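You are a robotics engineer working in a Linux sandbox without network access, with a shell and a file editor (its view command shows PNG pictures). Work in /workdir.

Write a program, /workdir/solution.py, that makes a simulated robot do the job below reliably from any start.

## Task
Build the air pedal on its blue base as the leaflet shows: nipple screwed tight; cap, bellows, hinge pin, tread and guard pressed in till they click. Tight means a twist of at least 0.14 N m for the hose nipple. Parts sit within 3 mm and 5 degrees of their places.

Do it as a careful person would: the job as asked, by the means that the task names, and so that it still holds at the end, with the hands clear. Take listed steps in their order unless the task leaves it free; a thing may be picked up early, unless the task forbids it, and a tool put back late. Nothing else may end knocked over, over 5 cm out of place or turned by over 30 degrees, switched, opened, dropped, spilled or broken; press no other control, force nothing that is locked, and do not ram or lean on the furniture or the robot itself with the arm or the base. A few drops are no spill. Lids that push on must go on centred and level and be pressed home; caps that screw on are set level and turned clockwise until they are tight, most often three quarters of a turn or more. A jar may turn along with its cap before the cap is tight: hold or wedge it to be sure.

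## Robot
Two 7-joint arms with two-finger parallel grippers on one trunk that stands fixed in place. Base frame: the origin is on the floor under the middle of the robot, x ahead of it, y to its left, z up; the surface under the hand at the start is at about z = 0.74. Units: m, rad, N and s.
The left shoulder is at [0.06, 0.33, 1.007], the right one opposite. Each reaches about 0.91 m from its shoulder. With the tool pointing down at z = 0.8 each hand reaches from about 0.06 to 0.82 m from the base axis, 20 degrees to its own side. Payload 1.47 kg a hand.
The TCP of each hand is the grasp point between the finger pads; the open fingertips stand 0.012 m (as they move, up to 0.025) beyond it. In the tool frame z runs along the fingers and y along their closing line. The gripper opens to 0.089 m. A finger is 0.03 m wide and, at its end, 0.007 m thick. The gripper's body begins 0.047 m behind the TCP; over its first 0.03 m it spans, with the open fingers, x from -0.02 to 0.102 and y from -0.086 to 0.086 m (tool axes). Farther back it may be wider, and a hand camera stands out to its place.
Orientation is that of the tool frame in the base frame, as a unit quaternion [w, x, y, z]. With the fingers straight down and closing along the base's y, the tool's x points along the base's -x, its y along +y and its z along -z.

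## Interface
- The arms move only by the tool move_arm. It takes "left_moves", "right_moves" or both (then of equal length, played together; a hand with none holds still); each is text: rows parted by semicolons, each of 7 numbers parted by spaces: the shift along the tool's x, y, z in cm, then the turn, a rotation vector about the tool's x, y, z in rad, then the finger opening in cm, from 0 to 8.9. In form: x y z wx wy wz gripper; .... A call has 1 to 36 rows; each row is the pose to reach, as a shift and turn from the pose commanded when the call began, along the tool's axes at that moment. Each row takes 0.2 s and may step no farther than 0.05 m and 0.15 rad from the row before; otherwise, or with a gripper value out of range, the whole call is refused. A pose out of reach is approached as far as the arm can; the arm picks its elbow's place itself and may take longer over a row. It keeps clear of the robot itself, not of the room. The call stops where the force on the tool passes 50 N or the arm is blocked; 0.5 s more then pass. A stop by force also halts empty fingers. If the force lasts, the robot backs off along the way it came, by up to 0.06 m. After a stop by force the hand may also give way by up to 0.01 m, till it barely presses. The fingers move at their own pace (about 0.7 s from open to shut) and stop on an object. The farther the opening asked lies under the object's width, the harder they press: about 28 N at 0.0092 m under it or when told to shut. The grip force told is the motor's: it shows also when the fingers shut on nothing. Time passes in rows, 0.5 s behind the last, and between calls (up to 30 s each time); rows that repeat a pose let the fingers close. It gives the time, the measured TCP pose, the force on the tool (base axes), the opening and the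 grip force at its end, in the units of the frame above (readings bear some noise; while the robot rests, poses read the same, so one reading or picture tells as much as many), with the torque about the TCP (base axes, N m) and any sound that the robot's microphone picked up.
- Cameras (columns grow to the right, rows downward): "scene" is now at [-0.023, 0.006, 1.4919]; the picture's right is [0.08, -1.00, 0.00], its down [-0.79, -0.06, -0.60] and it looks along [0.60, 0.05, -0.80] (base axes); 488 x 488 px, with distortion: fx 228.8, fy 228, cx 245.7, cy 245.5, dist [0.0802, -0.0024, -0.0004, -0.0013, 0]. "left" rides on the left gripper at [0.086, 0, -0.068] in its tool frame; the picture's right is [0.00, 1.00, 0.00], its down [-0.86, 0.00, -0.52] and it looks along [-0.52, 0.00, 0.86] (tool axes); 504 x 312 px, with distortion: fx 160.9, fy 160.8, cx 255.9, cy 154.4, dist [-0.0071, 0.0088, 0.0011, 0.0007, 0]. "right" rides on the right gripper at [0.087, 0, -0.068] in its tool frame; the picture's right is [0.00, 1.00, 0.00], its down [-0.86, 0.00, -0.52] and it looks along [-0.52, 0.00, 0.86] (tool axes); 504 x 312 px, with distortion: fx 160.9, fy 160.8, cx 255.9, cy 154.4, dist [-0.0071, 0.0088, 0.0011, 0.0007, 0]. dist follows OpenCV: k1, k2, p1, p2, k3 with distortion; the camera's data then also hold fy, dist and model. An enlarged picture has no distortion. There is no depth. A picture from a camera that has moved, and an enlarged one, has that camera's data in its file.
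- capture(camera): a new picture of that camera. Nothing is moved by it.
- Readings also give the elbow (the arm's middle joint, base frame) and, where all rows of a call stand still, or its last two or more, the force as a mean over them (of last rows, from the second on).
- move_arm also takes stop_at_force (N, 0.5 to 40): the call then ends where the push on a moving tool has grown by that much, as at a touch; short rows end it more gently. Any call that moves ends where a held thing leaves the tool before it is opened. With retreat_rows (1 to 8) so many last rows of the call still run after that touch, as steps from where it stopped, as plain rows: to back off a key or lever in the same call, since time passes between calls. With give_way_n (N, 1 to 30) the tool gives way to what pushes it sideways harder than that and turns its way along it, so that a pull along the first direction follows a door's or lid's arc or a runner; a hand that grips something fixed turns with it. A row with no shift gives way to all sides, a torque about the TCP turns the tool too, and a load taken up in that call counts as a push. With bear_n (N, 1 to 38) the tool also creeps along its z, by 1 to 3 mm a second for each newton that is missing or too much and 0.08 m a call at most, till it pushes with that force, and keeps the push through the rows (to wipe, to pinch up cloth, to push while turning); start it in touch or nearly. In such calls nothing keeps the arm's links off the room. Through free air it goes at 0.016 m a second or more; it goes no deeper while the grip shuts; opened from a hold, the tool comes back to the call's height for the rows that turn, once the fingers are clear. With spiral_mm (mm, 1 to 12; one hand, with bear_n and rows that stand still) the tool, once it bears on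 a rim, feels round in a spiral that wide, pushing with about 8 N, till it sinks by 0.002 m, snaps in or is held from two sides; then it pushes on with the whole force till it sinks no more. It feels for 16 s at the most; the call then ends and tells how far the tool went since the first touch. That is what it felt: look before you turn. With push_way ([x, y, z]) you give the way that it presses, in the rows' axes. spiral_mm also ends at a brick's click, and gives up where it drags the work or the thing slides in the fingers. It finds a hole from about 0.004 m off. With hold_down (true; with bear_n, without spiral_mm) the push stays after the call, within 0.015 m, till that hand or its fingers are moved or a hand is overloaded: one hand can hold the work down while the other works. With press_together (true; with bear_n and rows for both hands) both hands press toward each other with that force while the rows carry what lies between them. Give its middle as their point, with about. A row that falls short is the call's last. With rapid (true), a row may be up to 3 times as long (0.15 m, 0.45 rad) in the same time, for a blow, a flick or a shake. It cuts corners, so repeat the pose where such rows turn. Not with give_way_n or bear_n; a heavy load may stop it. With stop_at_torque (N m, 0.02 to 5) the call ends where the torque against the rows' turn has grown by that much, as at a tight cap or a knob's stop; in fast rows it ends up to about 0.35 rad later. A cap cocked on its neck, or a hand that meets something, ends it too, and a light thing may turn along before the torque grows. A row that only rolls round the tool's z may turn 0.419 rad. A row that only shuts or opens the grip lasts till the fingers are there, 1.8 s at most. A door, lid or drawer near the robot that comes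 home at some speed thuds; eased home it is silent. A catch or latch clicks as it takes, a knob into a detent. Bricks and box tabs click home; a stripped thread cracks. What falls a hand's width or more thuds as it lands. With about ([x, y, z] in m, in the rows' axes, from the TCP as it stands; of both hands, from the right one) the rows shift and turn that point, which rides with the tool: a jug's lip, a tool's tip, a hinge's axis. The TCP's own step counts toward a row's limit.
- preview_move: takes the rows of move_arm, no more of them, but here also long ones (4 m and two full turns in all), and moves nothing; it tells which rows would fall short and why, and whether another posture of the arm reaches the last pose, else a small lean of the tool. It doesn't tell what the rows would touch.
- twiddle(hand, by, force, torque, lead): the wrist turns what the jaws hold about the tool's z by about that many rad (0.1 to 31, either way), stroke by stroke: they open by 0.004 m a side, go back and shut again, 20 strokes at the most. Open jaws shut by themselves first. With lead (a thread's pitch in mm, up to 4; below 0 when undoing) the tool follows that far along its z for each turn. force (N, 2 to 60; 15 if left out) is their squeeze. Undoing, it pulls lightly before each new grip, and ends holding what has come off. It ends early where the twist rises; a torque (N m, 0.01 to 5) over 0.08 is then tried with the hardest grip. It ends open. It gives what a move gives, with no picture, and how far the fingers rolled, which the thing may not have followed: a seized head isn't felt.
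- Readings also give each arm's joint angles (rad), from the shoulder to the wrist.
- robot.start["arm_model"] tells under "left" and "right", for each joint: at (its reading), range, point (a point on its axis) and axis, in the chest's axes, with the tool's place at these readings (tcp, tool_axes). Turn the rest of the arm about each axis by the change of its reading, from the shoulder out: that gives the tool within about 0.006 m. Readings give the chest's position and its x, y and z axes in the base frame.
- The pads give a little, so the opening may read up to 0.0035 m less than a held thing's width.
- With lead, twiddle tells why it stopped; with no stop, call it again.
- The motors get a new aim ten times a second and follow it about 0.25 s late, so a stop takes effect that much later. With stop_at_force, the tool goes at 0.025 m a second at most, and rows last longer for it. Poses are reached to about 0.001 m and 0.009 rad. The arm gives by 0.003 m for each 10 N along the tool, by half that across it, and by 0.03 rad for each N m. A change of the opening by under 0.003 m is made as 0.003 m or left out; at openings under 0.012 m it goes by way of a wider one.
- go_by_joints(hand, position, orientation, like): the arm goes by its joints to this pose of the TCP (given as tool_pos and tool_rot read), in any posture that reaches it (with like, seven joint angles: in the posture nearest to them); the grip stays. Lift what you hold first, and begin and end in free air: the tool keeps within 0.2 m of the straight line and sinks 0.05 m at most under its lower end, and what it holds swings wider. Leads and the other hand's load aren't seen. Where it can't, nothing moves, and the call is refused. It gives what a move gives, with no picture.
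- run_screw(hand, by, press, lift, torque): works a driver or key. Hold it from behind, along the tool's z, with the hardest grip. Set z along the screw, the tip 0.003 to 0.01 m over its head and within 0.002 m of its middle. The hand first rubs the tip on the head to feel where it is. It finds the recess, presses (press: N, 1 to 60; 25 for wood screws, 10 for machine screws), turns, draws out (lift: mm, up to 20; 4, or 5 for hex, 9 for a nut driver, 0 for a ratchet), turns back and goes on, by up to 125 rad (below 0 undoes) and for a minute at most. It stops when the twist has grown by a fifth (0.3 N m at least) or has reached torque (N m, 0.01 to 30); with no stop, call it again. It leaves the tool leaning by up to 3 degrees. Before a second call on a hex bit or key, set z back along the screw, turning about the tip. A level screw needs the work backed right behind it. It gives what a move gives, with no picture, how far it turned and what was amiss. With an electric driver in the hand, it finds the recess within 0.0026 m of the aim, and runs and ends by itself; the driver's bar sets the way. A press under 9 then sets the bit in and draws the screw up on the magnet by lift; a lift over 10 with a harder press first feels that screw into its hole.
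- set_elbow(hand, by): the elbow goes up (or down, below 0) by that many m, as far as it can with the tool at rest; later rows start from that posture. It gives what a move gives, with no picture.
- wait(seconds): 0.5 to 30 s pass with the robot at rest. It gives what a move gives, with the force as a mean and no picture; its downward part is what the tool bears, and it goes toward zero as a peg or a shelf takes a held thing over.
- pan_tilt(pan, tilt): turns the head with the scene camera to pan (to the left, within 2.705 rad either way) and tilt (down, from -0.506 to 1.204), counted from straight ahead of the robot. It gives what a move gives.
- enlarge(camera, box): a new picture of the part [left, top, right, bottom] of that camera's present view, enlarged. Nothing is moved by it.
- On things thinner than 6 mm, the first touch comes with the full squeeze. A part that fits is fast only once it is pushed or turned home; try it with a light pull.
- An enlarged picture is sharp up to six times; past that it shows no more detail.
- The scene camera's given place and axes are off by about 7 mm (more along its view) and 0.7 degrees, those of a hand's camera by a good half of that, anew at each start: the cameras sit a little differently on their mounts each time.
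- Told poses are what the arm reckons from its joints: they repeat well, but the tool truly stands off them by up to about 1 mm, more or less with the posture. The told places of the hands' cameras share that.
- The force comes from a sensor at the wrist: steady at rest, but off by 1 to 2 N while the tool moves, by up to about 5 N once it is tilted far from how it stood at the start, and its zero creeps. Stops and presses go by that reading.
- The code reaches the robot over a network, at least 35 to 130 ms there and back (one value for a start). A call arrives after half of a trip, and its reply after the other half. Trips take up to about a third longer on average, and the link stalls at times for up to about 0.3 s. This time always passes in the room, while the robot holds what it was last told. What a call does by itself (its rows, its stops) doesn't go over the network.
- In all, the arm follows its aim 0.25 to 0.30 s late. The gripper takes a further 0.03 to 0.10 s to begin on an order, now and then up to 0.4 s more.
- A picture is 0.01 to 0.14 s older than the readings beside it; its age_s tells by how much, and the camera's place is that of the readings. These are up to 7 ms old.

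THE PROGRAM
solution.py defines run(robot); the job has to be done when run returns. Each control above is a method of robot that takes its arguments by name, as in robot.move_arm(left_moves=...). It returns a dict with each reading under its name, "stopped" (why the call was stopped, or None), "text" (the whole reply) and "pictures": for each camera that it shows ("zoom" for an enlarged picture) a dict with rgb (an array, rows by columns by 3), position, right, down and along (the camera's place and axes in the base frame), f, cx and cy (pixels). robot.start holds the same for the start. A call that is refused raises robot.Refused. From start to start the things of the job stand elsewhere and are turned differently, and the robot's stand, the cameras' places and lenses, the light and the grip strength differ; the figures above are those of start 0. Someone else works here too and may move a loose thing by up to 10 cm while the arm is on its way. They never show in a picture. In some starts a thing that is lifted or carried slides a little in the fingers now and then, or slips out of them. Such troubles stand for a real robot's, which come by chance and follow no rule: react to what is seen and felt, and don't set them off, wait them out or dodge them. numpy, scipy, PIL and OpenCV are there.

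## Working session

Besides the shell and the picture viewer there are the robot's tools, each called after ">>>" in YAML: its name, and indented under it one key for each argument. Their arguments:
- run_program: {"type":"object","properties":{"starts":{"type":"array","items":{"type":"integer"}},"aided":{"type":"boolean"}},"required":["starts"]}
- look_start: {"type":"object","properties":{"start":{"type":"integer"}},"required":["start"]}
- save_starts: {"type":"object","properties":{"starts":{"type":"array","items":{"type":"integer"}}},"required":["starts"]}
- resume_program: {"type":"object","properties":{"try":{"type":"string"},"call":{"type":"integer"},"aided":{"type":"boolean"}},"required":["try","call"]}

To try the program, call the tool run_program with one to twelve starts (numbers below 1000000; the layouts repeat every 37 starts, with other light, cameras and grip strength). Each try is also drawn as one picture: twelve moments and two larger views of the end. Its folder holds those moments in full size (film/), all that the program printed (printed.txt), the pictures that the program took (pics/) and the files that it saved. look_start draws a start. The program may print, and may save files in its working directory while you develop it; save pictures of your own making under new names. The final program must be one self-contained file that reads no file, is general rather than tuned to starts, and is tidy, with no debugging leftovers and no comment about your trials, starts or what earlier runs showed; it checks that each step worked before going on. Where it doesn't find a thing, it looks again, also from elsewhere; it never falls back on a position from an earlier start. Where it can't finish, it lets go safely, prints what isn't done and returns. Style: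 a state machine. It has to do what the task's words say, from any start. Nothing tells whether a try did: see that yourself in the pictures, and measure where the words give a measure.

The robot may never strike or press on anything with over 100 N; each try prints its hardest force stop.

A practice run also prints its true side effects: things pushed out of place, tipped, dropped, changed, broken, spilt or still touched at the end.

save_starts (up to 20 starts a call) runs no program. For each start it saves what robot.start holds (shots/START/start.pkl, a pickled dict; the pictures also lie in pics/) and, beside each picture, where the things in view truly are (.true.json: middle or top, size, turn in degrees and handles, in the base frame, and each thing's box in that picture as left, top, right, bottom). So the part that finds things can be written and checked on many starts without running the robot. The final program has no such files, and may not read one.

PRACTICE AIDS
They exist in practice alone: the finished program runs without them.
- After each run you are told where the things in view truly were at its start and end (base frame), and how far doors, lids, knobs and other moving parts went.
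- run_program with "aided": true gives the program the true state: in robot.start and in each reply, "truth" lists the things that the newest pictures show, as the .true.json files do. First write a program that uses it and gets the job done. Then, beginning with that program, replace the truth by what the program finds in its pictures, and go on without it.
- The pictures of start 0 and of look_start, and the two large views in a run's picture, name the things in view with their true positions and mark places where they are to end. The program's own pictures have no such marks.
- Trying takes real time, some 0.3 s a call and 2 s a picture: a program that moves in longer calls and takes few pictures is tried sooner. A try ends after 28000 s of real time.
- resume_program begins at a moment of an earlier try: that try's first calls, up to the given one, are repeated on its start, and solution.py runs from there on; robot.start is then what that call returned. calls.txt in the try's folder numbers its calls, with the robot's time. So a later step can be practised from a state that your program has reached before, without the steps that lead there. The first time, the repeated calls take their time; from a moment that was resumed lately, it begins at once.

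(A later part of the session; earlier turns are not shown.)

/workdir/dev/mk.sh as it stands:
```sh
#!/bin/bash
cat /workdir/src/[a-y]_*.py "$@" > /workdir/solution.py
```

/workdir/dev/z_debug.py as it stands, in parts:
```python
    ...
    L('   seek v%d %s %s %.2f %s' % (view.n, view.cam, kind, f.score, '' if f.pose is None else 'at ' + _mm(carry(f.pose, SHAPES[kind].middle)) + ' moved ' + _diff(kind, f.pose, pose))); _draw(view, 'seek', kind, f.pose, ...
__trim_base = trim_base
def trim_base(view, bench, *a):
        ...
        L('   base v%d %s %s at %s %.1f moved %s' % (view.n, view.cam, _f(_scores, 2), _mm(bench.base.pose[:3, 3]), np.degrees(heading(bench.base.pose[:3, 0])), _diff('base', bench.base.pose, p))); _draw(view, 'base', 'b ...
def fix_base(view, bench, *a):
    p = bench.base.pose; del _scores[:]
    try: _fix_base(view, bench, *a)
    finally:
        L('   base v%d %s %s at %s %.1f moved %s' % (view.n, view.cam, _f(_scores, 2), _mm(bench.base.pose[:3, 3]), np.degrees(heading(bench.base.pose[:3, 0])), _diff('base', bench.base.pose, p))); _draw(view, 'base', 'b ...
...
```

>>> run_program:
  starts: [4,6,7,9,11,12,13,14,17,21,26,35]
  aided: true

```text
start 4: the program crashed; ended at 52 s after 32 calls; force stops 0; side effects: none; picture: runs/036_start4/film.png
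truly, at the start (base frame, m): return spring middle [0.704, -0.473, 0.755], turned 172.0 degrees; return spring middle [0.772, -0.149, 0.755], turned -138.0 degrees; pedal treadle middle [0.643, 0.036, 0.753], turned -78.0 degrees; hose nipple middle [0.651, -0.421, 0.752], turned -97.0 degrees; dust cap middle [0.631, -0.224, 0.747], turned -126.0 degrees; air bellows middle [0.52, -0.281, 0.755], turned -72.0 degrees; hinge pin middle [0.69, -0.279, 0.757], turned -78.0 degrees; ribbed tread middle [0.5, 0.186, 0.753], turned 27.0 degrees; toe guard middle [0.75, 0.158, 0.765], turned -165.0 degrees; tread rest middle [0.507, 0.138, 0.748], turned -101.0 degrees; pedal parts board middle [0.721, -0.29, 0.75], turned -88.0 degrees; green motor wire middle [0.626, -0.609, 0.748]; black motor wire middle [0.648, -0.625, 0.75]; pedal base middle [0.644, -0.1, 0.763], turned -90.0 degrees; green spade terminal middle [0.559, -0.686, 0.743], turned -180.0 degrees; white motor wire middle [0.669, -0.641, 0.753]
truly, at the end (base frame, m): return spring middle [0.704, -0.473, 0.755], turned 172.0 degrees; return spring middle [0.772, -0.149, 0.755], turned -138.0 degrees; pedal treadle middle [0.643, 0.036, 0.753], turned -78.0 degrees; hose nipple middle [0.651, -0.421, 0.752], turned -97.0 degrees; dust cap middle [0.631, -0.224, 0.747], turned -126.0 degrees; air bellows middle [0.52, -0.281, 0.755], turned -72.0 degrees; hinge pin middle [0.69, -0.279, 0.757], turned -78.0 degrees; ribbed tread middle [0.5, 0.186, 0.753], turned 27.0 degrees; toe guard middle [0.75, 0.158, 0.765], turned -165.0 degrees; cooling fan middle [0.455, 0.5, 0.746], turned -90.0 degrees; belt pulley middle [0.453, 0.405, 0.749], turned -90.0 degrees; carbon brush middle [0.52, 0.441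, 0.756], turned -95.0 degrees; carbon brush middle [0.52, 0.514, 0.756], turned -85.0 degrees; bearing board middle [0.55, 0.445, 0.75], turned -90.0 degrees; ball bearing middle [0.582, 0.472, 0.759], turned -90.0 degrees; ball bearing middle [0.582, 0.526, 0.759], turned -90.0 degrees
Traceback (most recent call last):
  File "solution.py", line 2280, in run
    try: _job[0].run()
         ~~~~~~~~~~~^^
  File "solution.py", line 1715, in run
    state = getattr(self, state.name.lower() + '_state')()
  File "solution.py", line 2260, in g
    try: return f(self)
                ~^^^^^^
  File "solution.py", line 1916, in survey_state
    self.survey.update()
    ~~~~~~~~~~~~~~~~~~^^
  File "solution.py", line 1660, in update
    self.follow_base()
    ~~~~~~~~~~~~~~~~^^
  File "solution.py", line 1652, in follow_base
    fix_base(self.camera.look(bench.base.corners, 0.03), bench)
    ~~~~~~~~^^^^^^^^^^^^^^^^^^^^^^^^^^^^^^^^^^^^^^^^^^^^^^^^^^^
  File "solution.py", line 2219, in fix_base
    try: _fix_base(view, bench, *a)
         ^^^^^^^^^
NameError: name '_fix_base' is not defined. Did you mean: 'fix_base'?

start 6: the program crashed; ended at 44 s after 31 calls; force stops 0; side effects: none; picture: runs/036_start6/film.png
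truly, at the start (base frame, m): return spring middle [0.605, -0.168, 0.755], turned 8.0 degrees; return spring middle [0.434, -0.117, 0.755], turned -57.0 degrees; pedal treadle middle [0.693, 0.114, 0.753], turned 179.0 degrees; hose nipple middle [0.759, -0.183, 0.752], turned 133.0 degrees; dust cap middle [0.506, -0.163, 0.747], turned -135.0 degrees; air bellows middle [0.431, 0.099, 0.755], turned -15.0 degrees; hinge pin middle [0.699, -0.285, 0.757], turned -59.0 degrees; ribbed tread middle [0.79, -0.049, 0.746], turned 171.0 degrees; toe guard middle [0.671, 0.273, 0.765], turned -9.0 degrees; tread rest middle [0.59, 0.185, 0.748], turned -90.0 degrees; pedal base middle [0.644, -0.05, 0.763], turned -90.0 degrees; shaft cap middle [0.582, 0.414, 0.756], turned -90.0 degrees; belt pulley middle [0.453, 0.455, 0.749], turned -90.0 degrees; motor armature middle [0.71, 0.43, 0.854], turned -90.0 degrees; carbon brush middle [0.52, 0.491, 0.756], turned -95.0 degrees; shaft collar middle [0.582, 0.468, 0.756], turned -90.0 degrees
truly, at the end (base frame, m): return spring middle [0.605, -0.168, 0.755], turned 8.0 degrees; return spring middle [0.434, -0.117, 0.755], turned -57.0 degrees; pedal treadle middle [0.693, 0.114, 0.753], turned 179.0 degrees; hose nipple middle [0.759, -0.183, 0.752], turned 133.0 degrees; dust cap middle [0.506, -0.163, 0.747], turned -135.0 degrees; air bellows middle [0.431, 0.099, 0.755], turned -15.0 degrees; hinge pin middle [0.699, -0.285, 0.757], turned -59.0 degrees; ribbed tread middle [0.79, -0.049, 0.746], turned 171.0 degrees; toe guard middle [0.671, 0.273, 0.765], turned -9.0 degrees; belt pulley middle [0.453, 0.455, 0.749], turned -90.0 degrees; cooling fan middle [0.455, 0.55, 0.746], turned -90.0 degrees;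 carbon brush middle [0.52, 0.491, 0.756], turned -95.0 degrees; carbon brush middle [0.52, 0.564, 0.756], turned -85.0 degrees; bearing board middle [0.55, 0.495, 0.75], turned -90.0 degrees; shaft collar middle [0.582, 0.468, 0.756], turned -90.0 degrees; ball bearing middle [0.582, 0.522, 0.759], turned -90.0 degrees
Traceback (most recent call last):
  File "solution.py", line 2280, in run
    try: _job[0].run()
         ~~~~~~~~~~~^^
  File "solution.py", line 1715, in run
    state = getattr(self, state.name.lower() + '_state')()
  File "solution.py", line 2260, in g
    try: return f(self)
                ~^^^^^^
  File "solution.py", line 1916, in survey_state
    self.survey.update()
    ~~~~~~~~~~~~~~~~~~^^
  File "solution.py", line 1660, in update
    self.follow_base()
    ~~~~~~~~~~~~~~~~^^
  File "solution.py", line 1652, in follow_base
    fix_base(self.camera.look(bench.base.corners, 0.03), bench)
    ~~~~~~~~^^^^^^^^^^^^^^^^^^^^^^^^^^^^^^^^^^^^^^^^^^^^^^^^^^^
  File "solution.py", line 2219, in fix_base
    try: _fix_base(view, bench, *a)
         ^^^^^^^^^
NameError: name '_fix_base' is not defined. Did you mean: 'fix_base'?

start 7: the program crashed; ended at 48 s after 32 calls; force stops 0; side effects: none; picture: runs/036_start7/film.png
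truly, at the start (base frame, m): return spring middle [0.691, -0.166, 0.755], turned 18.0 degrees; return spring middle [0.839, -0.291, 0.755], turned 26.0 degrees; pedal treadle middle [0.701, 0.097, 0.753], turned -26.0 degrees; hose nipple middle [0.56, -0.248, 0.752], turned -16.0 degrees; dust cap middle [0.556, -0.361, 0.747], turned -137.0 degrees; air bellows middle [0.424, 0.163, 0.755], turned -34.0 degrees; hinge pin middle [0.629, -0.267, 0.757], turned -79.0 degrees; ribbed tread middle [0.588, 0.18, 0.758], turned -178.0 degrees; toe guard middle [0.719, 0.246, 0.765], turned -80.0 degrees; pedal parts board middle [0.66, -0.277, 0.75], turned -89.0 degrees; pedal base middle [0.594, -0.05, 0.763], turned -90.0 degrees; tread rest middle [0.55, 0.186, 0.748], turned -62.0 degrees; green motor wire middle [0.576, -0.559, 0.748]; black motor wire middle [0.598, -0.575, 0.75]
truly, at the end (base frame, m): return spring middle [0.691, -0.166, 0.755], turned 18.0 degrees; return spring middle [0.839, -0.291, 0.755], turned 26.0 degrees; pedal treadle middle [0.701, 0.097, 0.753], turned -26.0 degrees; hose nipple middle [0.56, -0.248, 0.752], turned -16.0 degrees; dust cap middle [0.556, -0.361, 0.747], turned -137.0 degrees; air bellows middle [0.424, 0.163, 0.755], turned -34.0 degrees; hinge pin middle [0.629, -0.267, 0.757], turned -79.0 degrees; ribbed tread middle [0.588, 0.18, 0.758], turned -178.0 degrees; toe guard middle [0.719, 0.246, 0.765], turned -80.0 degrees; belt pulley middle [0.403, 0.455, 0.749], turned -90.0 degrees; cooling fan middle [0.405, 0.55, 0.746], turned -90.0 degrees; carbon brush middle [0.47, 0.491, 0.756], turned -95.0 degrees; carbon brush middle [0.47, 0.564, 0.756], turned -85.0 degrees; bearing board middle [0.5, 0.495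, 0.75], turned -90.0 degrees; shaft collar middle [0.532, 0.468, 0.756], turned -90.0 degrees; ball bearing middle [0.532, 0.522, 0.759], turned -90.0 degrees
Traceback (most recent call last):
  File "solution.py", line 2280, in run
    try: _job[0].run()
         ~~~~~~~~~~~^^
  File "solution.py", line 1715, in run
    state = getattr(self, state.name.lower() + '_state')()
  File "solution.py", line 2260, in g
    try: return f(self)
                ~^^^^^^
  File "solution.py", line 1916, in survey_state
    self.survey.update()
    ~~~~~~~~~~~~~~~~~~^^
  File "solution.py", line 1660, in update
    self.follow_base()
    ~~~~~~~~~~~~~~~~^^
  File "solution.py", line 1652, in follow_base
    fix_base(self.camera.look(bench.base.corners, 0.03), bench)
    ~~~~~~~~^^^^^^^^^^^^^^^^^^^^^^^^^^^^^^^^^^^^^^^^^^^^^^^^^^^
  File "solution.py", line 2219, in fix_base
    try: _fix_base(view, bench, *a)
         ^^^^^^^^^
NameError: name '_fix_base' is not defined. Did you mean: 'fix_base'?

start 9: the program crashed; ended at 45 s after 32 calls; force stops 0; side effects: none; picture: runs/036_start9/film.png
truly, at the start (base frame, m): return spring middle [0.641, -0.342, 0.755], turned -114.0 degrees; return spring middle [0.492, -0.104, 0.755], turned -117.0 degrees; pedal treadle middle [0.546, 0.317, 0.753], turned 89.0 degrees; hose nipple middle [0.481, -0.269, 0.752], turned -28.0 degrees; dust cap middle [0.427, -0.066, 0.747], turned 65.0 degrees; air bellows middle [0.767, 0.326, 0.755], turned 122.0 degrees; hinge pin middle [0.632, -0.182, 0.757], turned -70.0 degrees; ribbed tread middle [0.672, 0.225, 0.746], turned -160.0 degrees; toe guard middle [0.43, 0.041, 0.765], turned -100.0 degrees; tread rest middle [0.54, 0.235, 0.748], turned -90.0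 degrees; pedal base middle [0.594, 0.0, 0.763], turned -90.0 degrees; pedal parts board middle [0.664, -0.188, 0.75], turned -80.0 degrees; shaft cap middle [0.532, 0.464, 0.756], turned -90.0 degrees; motor armature middle [0.66, 0.48, 0.854], turned -90.0 degrees; belt pulley middle [0.403, 0.505, 0.749], turned -90.0 degrees
truly, at the end (base frame, m): return spring middle [0.641, -0.342, 0.755], turned -114.0 degrees; return spring middle [0.492, -0.104, 0.755], turned -117.0 degrees; pedal treadle middle [0.546, 0.317, 0.753], turned 89.0 degrees; hose nipple middle [0.481, -0.269, 0.752], turned -28.0 degrees; dust cap middle [0.427, -0.066, 0.747], turned 65.0 degrees; air bellows middle [0.767, 0.326, 0.755], turned 122.0 degrees; hinge pin middle [0.632, -0.182, 0.757], turned -70.0 degrees; ribbed tread middle [0.672, 0.225, 0.746], turned -160.0 degrees; toe guard middle [0.43, 0.041, 0.765], turned -100.0 degrees; belt pulley middle [0.403, 0.505, 0.749], turned -90.0 degrees; carbon brush middle [0.47, 0.541, 0.756], turned -95.0 degrees; cooling fan middle [0.405, 0.6, 0.746], turned -90.0 degrees; bearing board middle [0.5, 0.545, 0.75], turned -90.0 degrees; shaft cap middle [0.532, 0.464, 0.756], turned -90.0 degrees; carbon brush middle [0.47, 0.614, 0.756], turned -85.0 degrees; shaft collar middle [0.532, 0.518, 0.756], turned -90.0 degrees
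Traceback (most recent call last):
  File "solution.py", line 2280, in run
    try: _job[0].run()
         ~~~~~~~~~~~^^
  File "solution.py", line 1715, in run
    state = getattr(self, state.name.lower() + '_state')()
  File "solution.py", line 2260, in g
    try: return f(self)
                ~^^^^^^
  File "solution.py", line 1916, in survey_state
    self.survey.update()
    ~~~~~~~~~~~~~~~~~~^^
  File "solution.py", line 1660, in update
    self.follow_base()
    ~~~~~~~~~~~~~~~~^^
  File "solution.py", line 1652, in follow_base
    fix_base(self.camera.look(bench.base.corners, 0.03), bench)
    ~~~~~~~~^^^^^^^^^^^^^^^^^^^^^^^^^^^^^^^^^^^^^^^^^^^^^^^^^^^
  File "solution.py", line 2219, in fix_base
    try: _fix_base(view, bench, *a)
         ^^^^^^^^^
NameError: name '_fix_base' is not defined. Did you mean: 'fix_base'?

start 11: the program crashed; ended at 48 s after 32 calls; force stops 0; side effects: none; picture: runs/036_start11/film.png
truly, at the start (base frame, m): return spring middle [0.784, -0.098, 0.755], turned 162.0 degrees; return spring middle [0.502, -0.142, 0.755], turned -51.0 degrees; pedal treadle middle [0.705, 0.203, 0.753], turned -4.0 degrees; hose nipple middle [0.59, -0.211, 0.752], turned -72.0 degrees; dust cap middle [0.557, -0.048, 0.747], turned 39.0 degrees; air bellows middle [0.477, -0.071, 0.755], turned -121.0 degrees; hinge pin middle [0.675, -0.154, 0.757], turned -79.0 degrees; ribbed tread middle [0.467, 0.268, 0.746], turned -122.0 degrees; toe guard middle [0.739, 0.354, 0.765], turned -116.0 degrees; tread rest middle [0.59, 0.285, 0.748], turned -90.0 degrees; motor armature middle [0.71, 0.53, 0.854], turned -90.0 degrees; shaft cap middle [0.582, 0.514, 0.756], turned -90.0 degrees; shaft collar middle [0.582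, 0.568, 0.756], turned -90.0 degrees; armature block middle [0.71, 0.53, 0.77], turned -90.0 degrees; belt pulley middle [0.453, 0.555, 0.749], turned -90.0 degrees; carbon brush middle [0.52, 0.591, 0.756], turned -95.0 degrees
truly, at the end (base frame, m): return spring middle [0.784, -0.098, 0.755], turned 162.0 degrees; return spring middle [0.502, -0.142, 0.755], turned -51.0 degrees; pedal treadle middle [0.705, 0.203, 0.753], turned -4.0 degrees; hose nipple middle [0.59, -0.211, 0.752], turned -72.0 degrees; dust cap middle [0.557, -0.048, 0.747], turned 39.0 degrees; air bellows middle [0.477, -0.071, 0.755], turned -121.0 degrees; hinge pin middle [0.675, -0.154, 0.757], turned -79.0 degrees; ribbed tread middle [0.467, 0.268, 0.746], turned -122.0 degrees; toe guard middle [0.739, 0.354, 0.765], turned -116.0 degrees; belt pulley middle [0.453, 0.555, 0.749], turned -90.0 degrees; carbon brush middle [0.52, 0.591, 0.756], turned -95.0 degrees; cooling fan middle [0.455, 0.65, 0.746], turned -90.0 degrees; green spade terminal middle [0.559, -0.536, 0.743], turned -180.0 degrees; shaft cap middle [0.582, 0.514, 0.756], turned -90.0 degrees; bearing board middle [0.55, 0.595, 0.75], turned -90.0 degrees; shaft collar middle [0.582, 0.568, 0.756], turned -90.0 degrees
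Traceback (most recent call last):
  File "solution.py", line 2280, in run
    try: _job[0].run()
         ~~~~~~~~~~~^^
  File "solution.py", line 1715, in run
    state = getattr(self, state.name.lower() + '_state')()
  File "solution.py", line 2260, in g
    try: return f(self)
                ~^^^^^^
  File "solution.py", line 1916, in survey_state
    self.survey.update()
    ~~~~~~~~~~~~~~~~~~^^
  File "solution.py", line 1660, in update
    self.follow_base()
    ~~~~~~~~~~~~~~~~^^
  File "solution.py", line 1652, in follow_base
    fix_base(self.camera.look(bench.base.corners, 0.03), bench)
    ~~~~~~~~^^^^^^^^^^^^^^^^^^^^^^^^^^^^^^^^^^^^^^^^^^^^^^^^^^^
  File "solution.py", line 2219, in fix_base
    try: _fix_base(view, bench, *a)
         ^^^^^^^^^
NameError: name '_fix_base' is not defined. Did you mean: 'fix_base'?

start 12: the program crashed; ended at 46 s after 32 calls; force stops 0; side effects: none; picture: runs/036_start12/film.png
truly, at the start (base frame, m): return spring middle [0.464, -0.318, 0.755], turned -120.0 degrees; return spring middle [0.522, -0.213, 0.755], turned 57.0 degrees; pedal treadle middle [0.706, 0.124, 0.753], turned -108.0 degrees; hose nipple middle [0.746, -0.201, 0.752], turned 148.0 degrees; dust cap middle [0.729, -0.097, 0.747], turned 113.0 degrees; air bellows middle [0.412, 0.005, 0.755], turned 150.0 degrees; hinge pin middle [0.644, -0.231, 0.757], turned -78.0 degrees; ribbed tread middle [0.512, 0.216, 0.759], turned -156.0 degrees; toe guard middle [0.733, 0.254, 0.765], turned -100.0 degrees; tread rest middle [0.547, 0.221, 0.748], turned -74.0 degrees; pedal base middle [0.644, 0.0, 0.763], turned -90.0 degrees; pedal parts board middle [0.674, -0.243, 0.75], turned -92.0 degrees; shaft cap middle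 [0.582, 0.464, 0.756], turned -90.0 degrees; belt pulley middle [0.453, 0.505, 0.749], turned -90.0 degrees
truly, at the end (base frame, m): return spring middle [0.464, -0.318, 0.755], turned -120.0 degrees; return spring middle [0.522, -0.213, 0.755], turned 57.0 degrees; pedal treadle middle [0.706, 0.124, 0.753], turned -108.0 degrees; hose nipple middle [0.746, -0.201, 0.752], turned 148.0 degrees; dust cap middle [0.729, -0.097, 0.747], turned 113.0 degrees; air bellows middle [0.412, 0.005, 0.755], turned 150.0 degrees; hinge pin middle [0.644, -0.231, 0.757], turned -78.0 degrees; ribbed tread middle [0.512, 0.216, 0.759], turned -156.0 degrees; toe guard middle [0.733, 0.254, 0.765], turned -100.0 degrees; belt pulley middle [0.453, 0.505, 0.749], turned -90.0 degrees; cooling fan middle [0.455, 0.6, 0.746], turned -90.0 degrees; carbon brush middle [0.52, 0.541, 0.756], turned -95.0 degrees; carbon brush middle [0.52, 0.614, 0.756], turned -85.0 degrees; bearing board middle [0.55, 0.545, 0.75], turned -90.0 degrees; shaft cap middle [0.582, 0.464, 0.756], turned -90.0 degrees; shaft collar middle [0.582, 0.518, 0.756], turned -90.0 degrees
Traceback (most recent call last):
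  File "solution.py", line 2280, in run
    try: _job[0].run()
         ~~~~~~~~~~~^^
  File "solution.py", line 1715, in run
    state = getattr(self, state.name.lower() + '_state')()
  File "solution.py", line 2260, in g
    try: return f(self)
                ~^^^^^^
  File "solution.py", line 1916, in survey_state
    self.survey.update()
    ~~~~~~~~~~~~~~~~~~^^
  File "solution.py", line 1660, in update
    self.follow_base()
    ~~~~~~~~~~~~~~~~^^
  File "solution.py", line 1652, in follow_base
    fix_base(self.camera.look(bench.base.corners, 0.03), bench)
    ~~~~~~~~^^^^^^^^^^^^^^^^^^^^^^^^^^^^^^^^^^^^^^^^^^^^^^^^^^^
  File "solution.py", line 2219, in fix_base
    try: _fix_base(view, bench, *a)
         ^^^^^^^^^
NameError: name '_fix_base' is not defined. Did you mean: 'fix_base'?

start 13: the program crashed; ended at 46 s after 32 calls; force stops 0; side effects: none; picture: runs/036_start13/film.png
truly, at the start (base frame, m): return spring middle [0.561, -0.158, 0.755], turned -107.0 degrees; return spring middle [0.627, -0.39, 0.755], turned -101.0 degrees; pedal treadle middle [0.623, 0.082, 0.753], turned -78.0 degrees; hose nipple middle [0.459, -0.336, 0.752], turned -120.0 degrees; dust cap middle [0.391, -0.083, 0.747], turned 11.0 degrees; air bellows middle [0.739, -0.092, 0.755], turned -15.0 degrees; hinge pin middle [0.658, -0.244, 0.757], turned -100.0 degrees; ribbed tread middle [0.435, 0.223, 0.746], turned 17.0 degrees; toe guard middle [0.76, 0.245, 0.765], turned -53.0 degrees; tread rest middle [0.54, 0.185, 0.748], turned -90.0 degrees; pedal base middle [0.594, -0.05, 0.763], turned -90.0 degrees; shaft cap middle [0.532, 0.414, 0.756], turned -90.0 degrees; motor armature middle [0.66, 0.43, 0.854], turned -90.0 degrees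; belt pulley middle [0.403, 0.455, 0.749], turned -90.0 degrees; shaft collar middle [0.532, 0.468, 0.756], turned -90.0 degrees; carbon brush middle [0.47, 0.491, 0.756], turned -95.0 degrees
truly, at the end (base frame, m): return spring middle [0.561, -0.158, 0.755], turned -107.0 degrees; return spring middle [0.627, -0.39, 0.755], turned -101.0 degrees; pedal treadle middle [0.623, 0.082, 0.753], turned -78.0 degrees; hose nipple middle [0.459, -0.336, 0.752], turned -120.0 degrees; dust cap middle [0.391, -0.083, 0.747], turned 11.0 degrees; air bellows middle [0.739, -0.092, 0.755], turned -15.0 degrees; hinge pin middle [0.658, -0.244, 0.757], turned -100.0 degrees; ribbed tread middle [0.435, 0.223, 0.746], turned 17.0 degrees; toe guard middle [0.76, 0.245, 0.765], turned -53.0 degrees; belt pulley middle [0.403, 0.455, 0.749], turned -90.0 degrees; cooling fan middle [0.405, 0.55, 0.746], turned -90.0 degrees; carbon brush middle [0.47, 0.491, 0.756], turned -95.0 degrees; carbon brush middle [0.47, 0.564, 0.756], turned -85.0 degrees; bearing board middle [0.5, 0.495, 0.75], turned -90.0 degrees; shaft collar middle [0.532, 0.468, 0.756], turned -90.0 degrees; ball bearing middle [0.532, 0.522, 0.759], turned -90.0 degrees
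Traceback (most recent call last):
  File "solution.py", line 2280, in run
    try: _job[0].run()
         ~~~~~~~~~~~^^
  File "solution.py", line 1715, in run
    state = getattr(self, state.name.lower() + '_state')()
  File "solution.py", line 2260, in g
    try: return f(self)
                ~^^^^^^
  File "solution.py", line 1916, in survey_state
    self.survey.update()
    ~~~~~~~~~~~~~~~~~~^^
  File "solution.py", line 1660, in update
    self.follow_base()
    ~~~~~~~~~~~~~~~~^^
  File "solution.py", line 1652, in follow_base
    fix_base(self.camera.look(bench.base.corners, 0.03), bench)
    ~~~~~~~~^^^^^^^^^^^^^^^^^^^^^^^^^^^^^^^^^^^^^^^^^^^^^^^^^^^
  File "solution.py", line 2219, in fix_base
    try: _fix_base(view, bench, *a)
         ^^^^^^^^^
NameError: name '_fix_base' is not defined. Did you mean: 'fix_base'?

start 14: the program crashed; ended at 48 s after 32 calls; force stops 0; side effects: none; picture: runs/036_start14/film.png
truly, at the start (base frame, m): return spring middle [0.4, -0.007, 0.755], turned -152.0 degrees; return spring middle [0.457, -0.033, 0.755], turned 133.0 degrees; pedal treadle middle [0.636, 0.09, 0.753], turned -81.0 degrees; hose nipple middle [0.639, -0.418, 0.752], turned -73.0 degrees; dust cap middle [0.707, -0.155, 0.747], turned 40.0 degrees; air bellows middle [0.438, -0.25, 0.755], turned -20.0 degrees; hinge pin middle [0.577, -0.22, 0.757], turned -84.0 degrees; ribbed tread middle [0.381, 0.227, 0.746], turned 127.0 degrees; toe guard middle [0.708, 0.236, 0.765], turned -92.0 degrees; tread rest middle [0.54, 0.185, 0.748], turned -90.0 degrees; pedal base middle [0.594, -0.05, 0.763], turned -90.0 degrees; pedal parts board middle [0.606, -0.233, 0.75], turned -95.0 degrees; shaft cap middle [0.532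, 0.414, 0.756], turned -90.0 degrees; motor armature middle [0.66, 0.43, 0.854], turned -90.0 degrees; belt pulley middle [0.403, 0.455, 0.749], turned -90.0 degrees; shaft collar middle [0.532, 0.468, 0.756], turned -90.0 degrees
truly, at the end (base frame, m): return spring middle [0.4, -0.007, 0.755], turned -152.0 degrees; return spring middle [0.457, -0.033, 0.755], turned 133.0 degrees; pedal treadle middle [0.636, 0.09, 0.753], turned -81.0 degrees; hose nipple middle [0.639, -0.418, 0.752], turned -73.0 degrees; dust cap middle [0.707, -0.155, 0.747], turned 40.0 degrees; air bellows middle [0.438, -0.25, 0.755], turned -20.0 degrees; hinge pin middle [0.577, -0.22, 0.757], turned -84.0 degrees; ribbed tread middle [0.381, 0.227, 0.746], turned 127.0 degrees; toe guard middle [0.708, 0.236, 0.765], turned -92.0 degrees; belt pulley middle [0.403, 0.455, 0.749], turned -90.0 degrees; cooling fan middle [0.405, 0.55, 0.746], turned -90.0 degrees; carbon brush middle [0.47, 0.491, 0.756], turned -95.0 degrees; carbon brush middle [0.47, 0.564, 0.756], turned -85.0 degrees; bearing board middle [0.5, 0.495, 0.75], turned -90.0 degrees; shaft collar middle [0.532, 0.468, 0.756], turned -90.0 degrees; ball bearing middle [0.532, 0.522, 0.759], turned -90.0 degrees
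Traceback (most recent call last):
  File "solution.py", line 2280, in run
    try: _job[0].run()
         ~~~~~~~~~~~^^
  File "solution.py", line 1715, in run
    state = getattr(self, state.name.lower() + '_state')()
  File "solution.py", line 2260, in g
    try: return f(self)
                ~^^^^^^
  File "solution.py", line 1916, in survey_state
    self.survey.update()
    ~~~~~~~~~~~~~~~~~~^^
  File "solution.py", line 1660, in update
    self.follow_base()
    ~~~~~~~~~~~~~~~~^^
  File "solution.py", line 1652, in follow_base
    fix_base(self.camera.look(bench.base.corners, 0.03), bench)
    ~~~~~~~~^^^^^^^^^^^^^^^^^^^^^^^^^^^^^^^^^^^^^^^^^^^^^^^^^^^
  File "solution.py", line 2219, in fix_base
    try: _fix_base(view, bench, *a)
         ^^^^^^^^^
NameError: name '_fix_base' is not defined. Did you mean: 'fix_base'?

start 17: the program crashed; ended at 47 s after 32 calls; force stops 0; side effects: none; picture: runs/036_start17/film.png
truly, at the start (base frame, m): return spring middle [0.475, -0.091, 0.755], turned 62.0 degrees; return spring middle [0.582, -0.067, 0.755], turned 112.0 degrees; pedal treadle middle [0.661, 0.204, 0.753], turned 26.0 degrees; hose nipple middle [0.608, -0.305, 0.752], turned -98.0 degrees; dust cap middle [0.686, -0.065, 0.747], turned -85.0 degrees; air bellows middle [0.491, 0.161, 0.755], turned -75.0 degrees; hinge pin middle [0.659, -0.16, 0.757], turned -81.0 degrees; ribbed tread middle [0.438, 0.277, 0.757], turned 137.0 degrees; toe guard middle [0.698, 0.369, 0.765], turned -174.0 degrees; tread rest middle [0.484, 0.272, 0.748], turned -68.0 degrees; pedal base middle [0.594, 0.05, 0.763], turned -90.0 degrees; pedal parts board middle [0.689, -0.172, 0.75], turned -91.0 degrees; shaft cap middle [0.532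, 0.514, 0.756], turned -90.0 degrees; motor armature middle [0.66, 0.53, 0.854], turned -90.0 degrees; belt pulley middle [0.403, 0.555, 0.749], turned -90.0 degrees; shaft collar middle [0.532, 0.568, 0.756], turned -90.0 degrees
truly, at the end (base frame, m): return spring middle [0.475, -0.091, 0.755], turned 62.0 degrees; return spring middle [0.582, -0.067, 0.755], turned 112.0 degrees; pedal treadle middle [0.661, 0.204, 0.753], turned 26.0 degrees; hose nipple middle [0.608, -0.305, 0.752], turned -98.0 degrees; dust cap middle [0.686, -0.065, 0.747], turned -85.0 degrees; air bellows middle [0.491, 0.161, 0.755], turned -75.0 degrees; hinge pin middle [0.659, -0.16, 0.757], turned -81.0 degrees; ribbed tread middle [0.438, 0.277, 0.757], turned 137.0 degrees; toe guard middle [0.698, 0.369, 0.765], turned -174.0 degrees; belt pulley middle [0.403, 0.555, 0.749], turned -90.0 degrees; carbon brush middle [0.47, 0.591, 0.756], turned -95.0 degrees; shaft cap middle [0.532, 0.514, 0.756], turned -90.0 degrees; green spade terminal middle [0.509, -0.536, 0.743], turned -180.0 degrees; cooling fan middle [0.405, 0.65, 0.746], turned -90.0 degrees; bearing board middle [0.5, 0.595, 0.75], turned -90.0 degrees; shaft collar middle [0.532, 0.568, 0.756], turned -90.0 degrees
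Traceback (most recent call last):
  File "solution.py", line 2280, in run
    try: _job[0].run()
         ~~~~~~~~~~~^^
  File "solution.py", line 1715, in run
    state = getattr(self, state.name.lower() + '_state')()
  File "solution.py", line 2260, in g
    try: return f(self)
                ~^^^^^^
  File "solution.py", line 1916, in survey_state
    self.survey.update()
    ~~~~~~~~~~~~~~~~~~^^
  File "solution.py", line 1660, in update
    self.follow_base()
    ~~~~~~~~~~~~~~~~^^
  File "solution.py", line 1652, in follow_base
    fix_base(self.camera.look(bench.base.corners, 0.03), bench)
    ~~~~~~~~^^^^^^^^^^^^^^^^^^^^^^^^^^^^^^^^^^^^^^^^^^^^^^^^^^^
  File "solution.py", line 2219, in fix_base
    try: _fix_base(view, bench, *a)
         ^^^^^^^^^
NameError: name '_fix_base' is not defined. Did you mean: 'fix_base'?

start 21: the program crashed; ended at 46 s after 31 calls; force stops 0; side effects: none; picture: runs/036_start21/film.png
truly, at the start (base frame, m): return spring middle [0.609, -0.197, 0.755], turned 58.0 degrees; return spring middle [0.537, -0.463, 0.755], turned -176.0 degrees; pedal treadle middle [0.635, 0.035, 0.753], turned -85.0 degrees; hose nipple middle [0.487, -0.402, 0.752], turned -12.0 degrees; dust cap middle [0.662, -0.465, 0.747], turned 22.0 degrees; air bellows middle [0.406, 0.063, 0.755], turned -153.0 degrees; hinge pin middle [0.59, -0.306, 0.757], turned -70.0 degrees; ribbed tread middle [0.801, 0.064, 0.746], turned 135.0 degrees; toe guard middle [0.658, 0.194, 0.788], turned -58.0 degrees; pedal parts board middle [0.621, -0.312, 0.75], turned -80.0 degrees; pedal base middle [0.594, -0.1, 0.763], turned -90.0 degrees; tread rest middle [0.54, 0.135, 0.748], turned -90.0 degrees; leaflet middle [0.841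, -0.224, 0.873], turned -89.0 degrees
truly, at the end (base frame, m): return spring middle [0.609, -0.197, 0.755], turned 58.0 degrees; return spring middle [0.537, -0.463, 0.755], turned -176.0 degrees; pedal treadle middle [0.635, 0.035, 0.753], turned -85.0 degrees; hose nipple middle [0.487, -0.402, 0.752], turned -12.0 degrees; dust cap middle [0.662, -0.465, 0.747], turned 22.0 degrees; air bellows middle [0.406, 0.063, 0.755], turned -153.0 degrees; hinge pin middle [0.59, -0.306, 0.757], turned -70.0 degrees; ribbed tread middle [0.801, 0.064, 0.746], turned 135.0 degrees; toe guard middle [0.658, 0.194, 0.788], turned -58.0 degrees; cooling fan middle [0.405, 0.5, 0.746], turned -90.0 degrees; belt pulley middle [0.403, 0.405, 0.749], turned -90.0 degrees; carbon brush middle [0.47, 0.441, 0.756], turned -95.0 degrees; carbon brush middle [0.47, 0.514, 0.756], turned -85.0 degrees; bearing board middle [0.5, 0.445, 0.75], turned -90.0 degrees; ball bearing middle [0.532, 0.472, 0.759], turned -90.0 degrees; ball bearing middle [0.532, 0.526, 0.759], turned -90.0 degrees
Traceback (most recent call last):
  File "solution.py", line 2280, in run
    try: _job[0].run()
         ~~~~~~~~~~~^^
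  File "solution.py", line 1715, in run
    state = getattr(self, state.name.lower() + '_state')()
  File "solution.py", line 2260, in g
    try: return f(self)
                ~^^^^^^
  File "solution.py", line 1916, in survey_state
    self.survey.update()
    ~~~~~~~~~~~~~~~~~~^^
  File "solution.py", line 1660, in update
    self.follow_base()
    ~~~~~~~~~~~~~~~~^^
  File "solution.py", line 1652, in follow_base
    fix_base(self.camera.look(bench.base.corners, 0.03), bench)
    ~~~~~~~~^^^^^^^^^^^^^^^^^^^^^^^^^^^^^^^^^^^^^^^^^^^^^^^^^^^
  File "solution.py", line 2219, in fix_base
    try: _fix_base(view, bench, *a)
         ^^^^^^^^^
NameError: name '_fix_base' is not defined. Did you mean: 'fix_base'?

start 26: the program crashed; ended at 47 s after 32 calls; force stops 0; side effects: none; picture: runs/036_start26/film.png
truly, at the start (base frame, m): return spring middle [0.481, -0.197, 0.755], turned 151.0 degrees; return spring middle [0.496, -0.283, 0.755], turned 164.0 degrees; pedal treadle middle [0.622, 0.145, 0.753], turned -75.0 degrees; hose nipple middle [0.57, -0.417, 0.752], turned -149.0 degrees; dust cap middle [0.468, -0.236, 0.747], turned 49.0 degrees; air bellows middle [0.399, -0.084, 0.755], turned -89.0 degrees; hinge pin middle [0.638, -0.261, 0.757], turned -69.0 degrees; ribbed tread middle [0.386, 0.117, 0.759], turned 135.0 degrees; toe guard middle [0.765, 0.261, 0.765], turned -173.0 degrees; tread rest middle [0.414, 0.105, 0.748], turned -104.0 degrees; pedal base middle [0.594, -0.05, 0.763], turned -90.0 degrees; pedal parts board middle [0.67, -0.267, 0.75], turned -80.0 degrees; shaft cap middle [0.532, 0.414, 0.756], turned -90.0 degrees; motor armature middle [0.66, 0.43, 0.854], turned -90.0 degrees; belt pulley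 middle [0.403, 0.455, 0.749], turned -90.0 degrees; shaft collar middle [0.532, 0.468, 0.756], turned -90.0 degrees
truly, at the end (base frame, m): return spring middle [0.481, -0.197, 0.755], turned 151.0 degrees; return spring middle [0.496, -0.283, 0.755], turned 164.0 degrees; pedal treadle middle [0.622, 0.145, 0.753], turned -75.0 degrees; hose nipple middle [0.57, -0.417, 0.752], turned -149.0 degrees; dust cap middle [0.468, -0.236, 0.747], turned 49.0 degrees; air bellows middle [0.399, -0.084, 0.755], turned -89.0 degrees; hinge pin middle [0.638, -0.261, 0.757], turned -69.0 degrees; ribbed tread middle [0.386, 0.117, 0.759], turned 135.0 degrees; toe guard middle [0.765, 0.261, 0.765], turned -173.0 degrees; belt pulley middle [0.403, 0.455, 0.749], turned -90.0 degrees; cooling fan middle [0.405, 0.55, 0.746], turned -90.0 degrees; carbon brush middle [0.47, 0.491, 0.756], turned -95.0 degrees; carbon brush middle [0.47, 0.564, 0.756], turned -85.0 degrees; bearing board middle [0.5, 0.495, 0.75], turned -90.0 degrees; shaft collar middle [0.532, 0.468, 0.756], turned -90.0 degrees; ball bearing middle [0.532, 0.522, 0.759], turned -90.0 degrees
Traceback (most recent call last):
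  File "solution.py", line 2280, in run
    try: _job[0].run()
         ~~~~~~~~~~~^^
  File "solution.py", line 1715, in run
    state = getattr(self, state.name.lower() + '_state')()
  File "solution.py", line 2260, in g
    try: return f(self)
                ~^^^^^^
  File "solution.py", line 1916, in survey_state
    self.survey.update()
    ~~~~~~~~~~~~~~~~~~^^
  File "solution.py", line 1660, in update
    self.follow_base()
    ~~~~~~~~~~~~~~~~^^
  File "solution.py", line 1652, in follow_base
    fix_base(self.camera.look(bench.base.corners, 0.03), bench)
    ~~~~~~~~^^^^^^^^^^^^^^^^^^^^^^^^^^^^^^^^^^^^^^^^^^^^^^^^^^^
  File "solution.py", line 2219, in fix_base
    try: _fix_base(view, bench, *a)
         ^^^^^^^^^
NameError: name '_fix_base' is not defined. Did you mean: 'fix_base'?

start 35: the program crashed; ended at 47 s after 32 calls; force stops 0; side effects: none; picture: runs/036_start35/film.png
truly, at the start (base frame, m): return spring middle [0.555, -0.233, 0.755], turned 96.0 degrees; return spring middle [0.492, -0.128, 0.755], turned 92.0 degrees; pedal treadle middle [0.739, 0.168, 0.753], turned -98.0 degrees; hose nipple middle [0.481, -0.079, 0.752], turned -56.0 degrees; dust cap middle [0.717, -0.052, 0.747], turned -112.0 degrees; air bellows middle [0.504, 0.346, 0.755], turned -45.0 degrees; hinge pin middle [0.715, -0.155, 0.757], turned -101.0 degrees; ribbed tread middle [0.453, 0.197, 0.759], turned -68.0 degrees; toe guard middle [0.726, 0.325, 0.765], turned -129.0 degrees; tread rest middle [0.485, 0.206, 0.748], turned -101.0 degrees; pedal parts board middle [0.739, -0.176, 0.75], turned -112.0 degrees; green motor wire middle [0.626, -0.459, 0.748]; pedal base middle [0.644, 0.05, 0.763], turned -90.0 degrees;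 black motor wire middle [0.648, -0.475, 0.75]; green spade terminal middle [0.559, -0.536, 0.743], turned -180.0 degrees; white motor wire middle [0.669, -0.49, 0.753]
truly, at the end (base frame, m): return spring middle [0.555, -0.233, 0.755], turned 96.0 degrees; return spring middle [0.492, -0.128, 0.755], turned 92.0 degrees; pedal treadle middle [0.739, 0.168, 0.753], turned -98.0 degrees; hose nipple middle [0.481, -0.079, 0.752], turned -56.0 degrees; dust cap middle [0.717, -0.052, 0.747], turned -112.0 degrees; air bellows middle [0.504, 0.346, 0.755], turned -45.0 degrees; hinge pin middle [0.715, -0.155, 0.757], turned -101.0 degrees; ribbed tread middle [0.453, 0.197, 0.759], turned -68.0 degrees; toe guard middle [0.726, 0.325, 0.765], turned -129.0 degrees; belt pulley middle [0.453, 0.555, 0.749], turned -90.0 degrees; carbon brush middle [0.52, 0.591, 0.756], turned -95.0 degrees; cooling fan middle [0.455, 0.65, 0.746], turned -90.0 degrees; green spade terminal middle [0.559, -0.536, 0.743], turned -180.0 degrees; shaft cap middle [0.582, 0.514, 0.756], turned -90.0 degrees; bearing board middle [0.55, 0.595, 0.75], turned -90.0 degrees; shaft collar middle [0.582, 0.568, 0.756], turned -90.0 degrees
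Traceback (most recent call last):
  File "solution.py", line 2280, in run
    try: _job[0].run()
         ~~~~~~~~~~~^^
  File "solution.py", line 1715, in run
    state = getattr(self, state.name.lower() + '_state')()
  File "solution.py", line 2260, in g
    try: return f(self)
                ~^^^^^^
  File "solution.py", line 1916, in survey_state
    self.survey.update()
    ~~~~~~~~~~~~~~~~~~^^
  File "solution.py", line 1660, in update
    self.follow_base()
    ~~~~~~~~~~~~~~~~^^
  File "solution.py", line 1652, in follow_base
    fix_base(self.camera.look(bench.base.corners, 0.03), bench)
    ~~~~~~~~^^^^^^^^^^^^^^^^^^^^^^^^^^^^^^^^^^^^^^^^^^^^^^^^^^^
  File "solution.py", line 2219, in fix_base
    try: _fix_base(view, bench, *a)
         ^^^^^^^^^
NameError: name '_fix_base' is not defined. Did you mean: 'fix_base'?
```

```bash
cd /workdir && python3 - <<'E'
s=open('dev/z_debug.py').read()
i=s.index('__trim_base = trim_base'); j=s.index('def fix_base(view')
s=s[:i]+'_fix_base = fix_base\n'+s[j:]
open('dev/z_debug.py','w').write(s)
E
bash dev/mk.sh dev/z_debug.py; python3 -m pyflakes solution.py 2>&1 | head; rm -rf runs/036_*
```

```text
python3.13: No module named pyflakes
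```

>>> run_program:
  starts: [21]
  aided: true

```text
start 21: the program ran to its end; ended at 746 s after 542 calls; force stops 0; side effects: none; picture: runs/037_start21/film.png
truly, at the start (base frame, m): return spring middle [0.609, -0.197, 0.755], turned 58.0 degrees; return spring middle [0.537, -0.463, 0.755], turned -176.0 degrees; pedal treadle middle [0.635, 0.035, 0.753], turned -85.0 degrees; hose nipple middle [0.487, -0.402, 0.752], turned -12.0 degrees; dust cap middle [0.662, -0.465, 0.747], turned 22.0 degrees; air bellows middle [0.406, 0.063, 0.755], turned -153.0 degrees; hinge pin middle [0.59, -0.306, 0.757], turned -70.0 degrees; ribbed tread middle [0.801, 0.064, 0.746], turned 135.0 degrees; toe guard middle [0.658, 0.194, 0.788], turned -58.0 degrees; pedal parts board middle [0.621, -0.312, 0.75], turned -80.0 degrees; pedal base middle [0.594, -0.1, 0.763], turned -90.0 degrees; tread rest middle [0.54, 0.135, 0.748], turned -90.0 degrees; leaflet middle [0.841, -0.224, 0.873], turned -89.0 degrees
truly, at the end (base frame, m): return spring middle [0.608, -0.086, 0.766], turned 83.0 degrees; return spring middle [0.609, -0.112, 0.766], turned -60.0 degrees; pedal treadle middle [0.571, -0.098, 0.772], turned -91.0 degrees; hose nipple middle [0.673, -0.1, 0.772], turned -166.0 degrees; dust cap middle [0.673, -0.1, 0.785], turned -67.0 degrees; air bellows middle [0.565, -0.098, 0.766], turned 73.0 degrees; hinge pin middle [0.52, -0.105, 0.772], turned -178.0 degrees; ribbed tread middle [0.578, -0.098, 0.787], turned 89.0 degrees; toe guard middle [0.62, -0.099, 0.799], turned 89.0 degrees; cooling fan middle [0.405, 0.5, 0.746], turned -90.0 degrees; belt pulley middle [0.403, 0.405, 0.749], turned -90.0 degrees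; carbon brush middle [0.47, 0.441, 0.756], turned -95.0 degrees; carbon brush middle [0.47, 0.514, 0.756], turned -85.0 degrees; bearing board middle [0.5, 0.445, 0.75], turned -90.0 degrees; ball bearing middle [0.532, 0.472, 0.759], turned -90.0 degrees; ball bearing middle [0.532, 0.526, 0.759], turned -90.0 degrees
fitted: the nipple
fitted: the cap
fitted: the bellows
fitted: the spring
fitted: the spring
fitted: the treadle
fitted: the pin
fitted: the tread
fitted: the guard
The air pedal is built.
```

```bash
cd /workdir && cat > dev/names.py <<'E'
import dis,builtins,types,runpy,sys
src=open('solution.py').read(); code=compile(src,'s','exec')
import os,tempfile; os.chdir(tempfile.mkdtemp())
g={}; exec(code,g); used=set(); attrs=set()
def walk(c):
    for i in dis.get_instructions(c):
        if i.opname in('LOAD_GLOBAL','LOAD_NAME'):
            used.add(i.argval)
            if i.opname=='LOAD_GLOBAL' and i.argval not in g and not hasattr(builtins,i.argval): print('undefined',i.argval,c.co_name)
        if i.opname in('LOAD_ATTR','LOAD_METHOD'): attrs.add(i.argval)
    for k in c.co_consts:
        if isinstance(k,types.CodeType): walk(k)
walk(code)
print('unused globals',[n for n in g if n not in used and not n.startswith('_')])
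print('unused methods',[n+'.'+m for n,c in g.items() if isinstance(c,type) and c.__module__=='builtins' for m in vars(c) if not m.startswith('_') and m not in attrs and m not in used and not m.endswith('_state')])
print('long lines',[i+1 for i,l in enumerate(src.split('# ---- development')[0].split('\n')) if len(l)>120])
E
python3 dev/names.py; grep -E "SETBACK|plan " runs/037_start21/log.txt
```

```text
unused globals ['run']
unused methods []
long lines [338, 1125, 1306, 1796]
   plan nipple right cost 0.76 w 24 tilt 33 yaw 168 camv 
   plan cap right cost 1.13 w 15 tilt 59 yaw -162 cam^ 
   plan bellows left cost 0.03 w 44 tilt 0 yaw 134 camv 
   plan spring right cost 0.41 w 17 tilt 13 yaw -157 cam^ 
   plan spring right cost 0.84 w 17 tilt 14 yaw -179 camv 
   plan treadle left cost 0.05 w 58 tilt 0 yaw -175 camv 
   plan pin right cost 0.51 w 16 tilt 1 yaw 96 cam^ 
   plan tread left cost inf w 48 tilt 0 yaw 44 camv 
   plan tread left cost inf w 48 tilt 0 yaw 44 camv 
   plan tread left cost 1.07 w 48 tilt 13 yaw -122 cam^ 
   plan guard left cost 0.25 w 50 tilt 13 yaw 122 camv 
```

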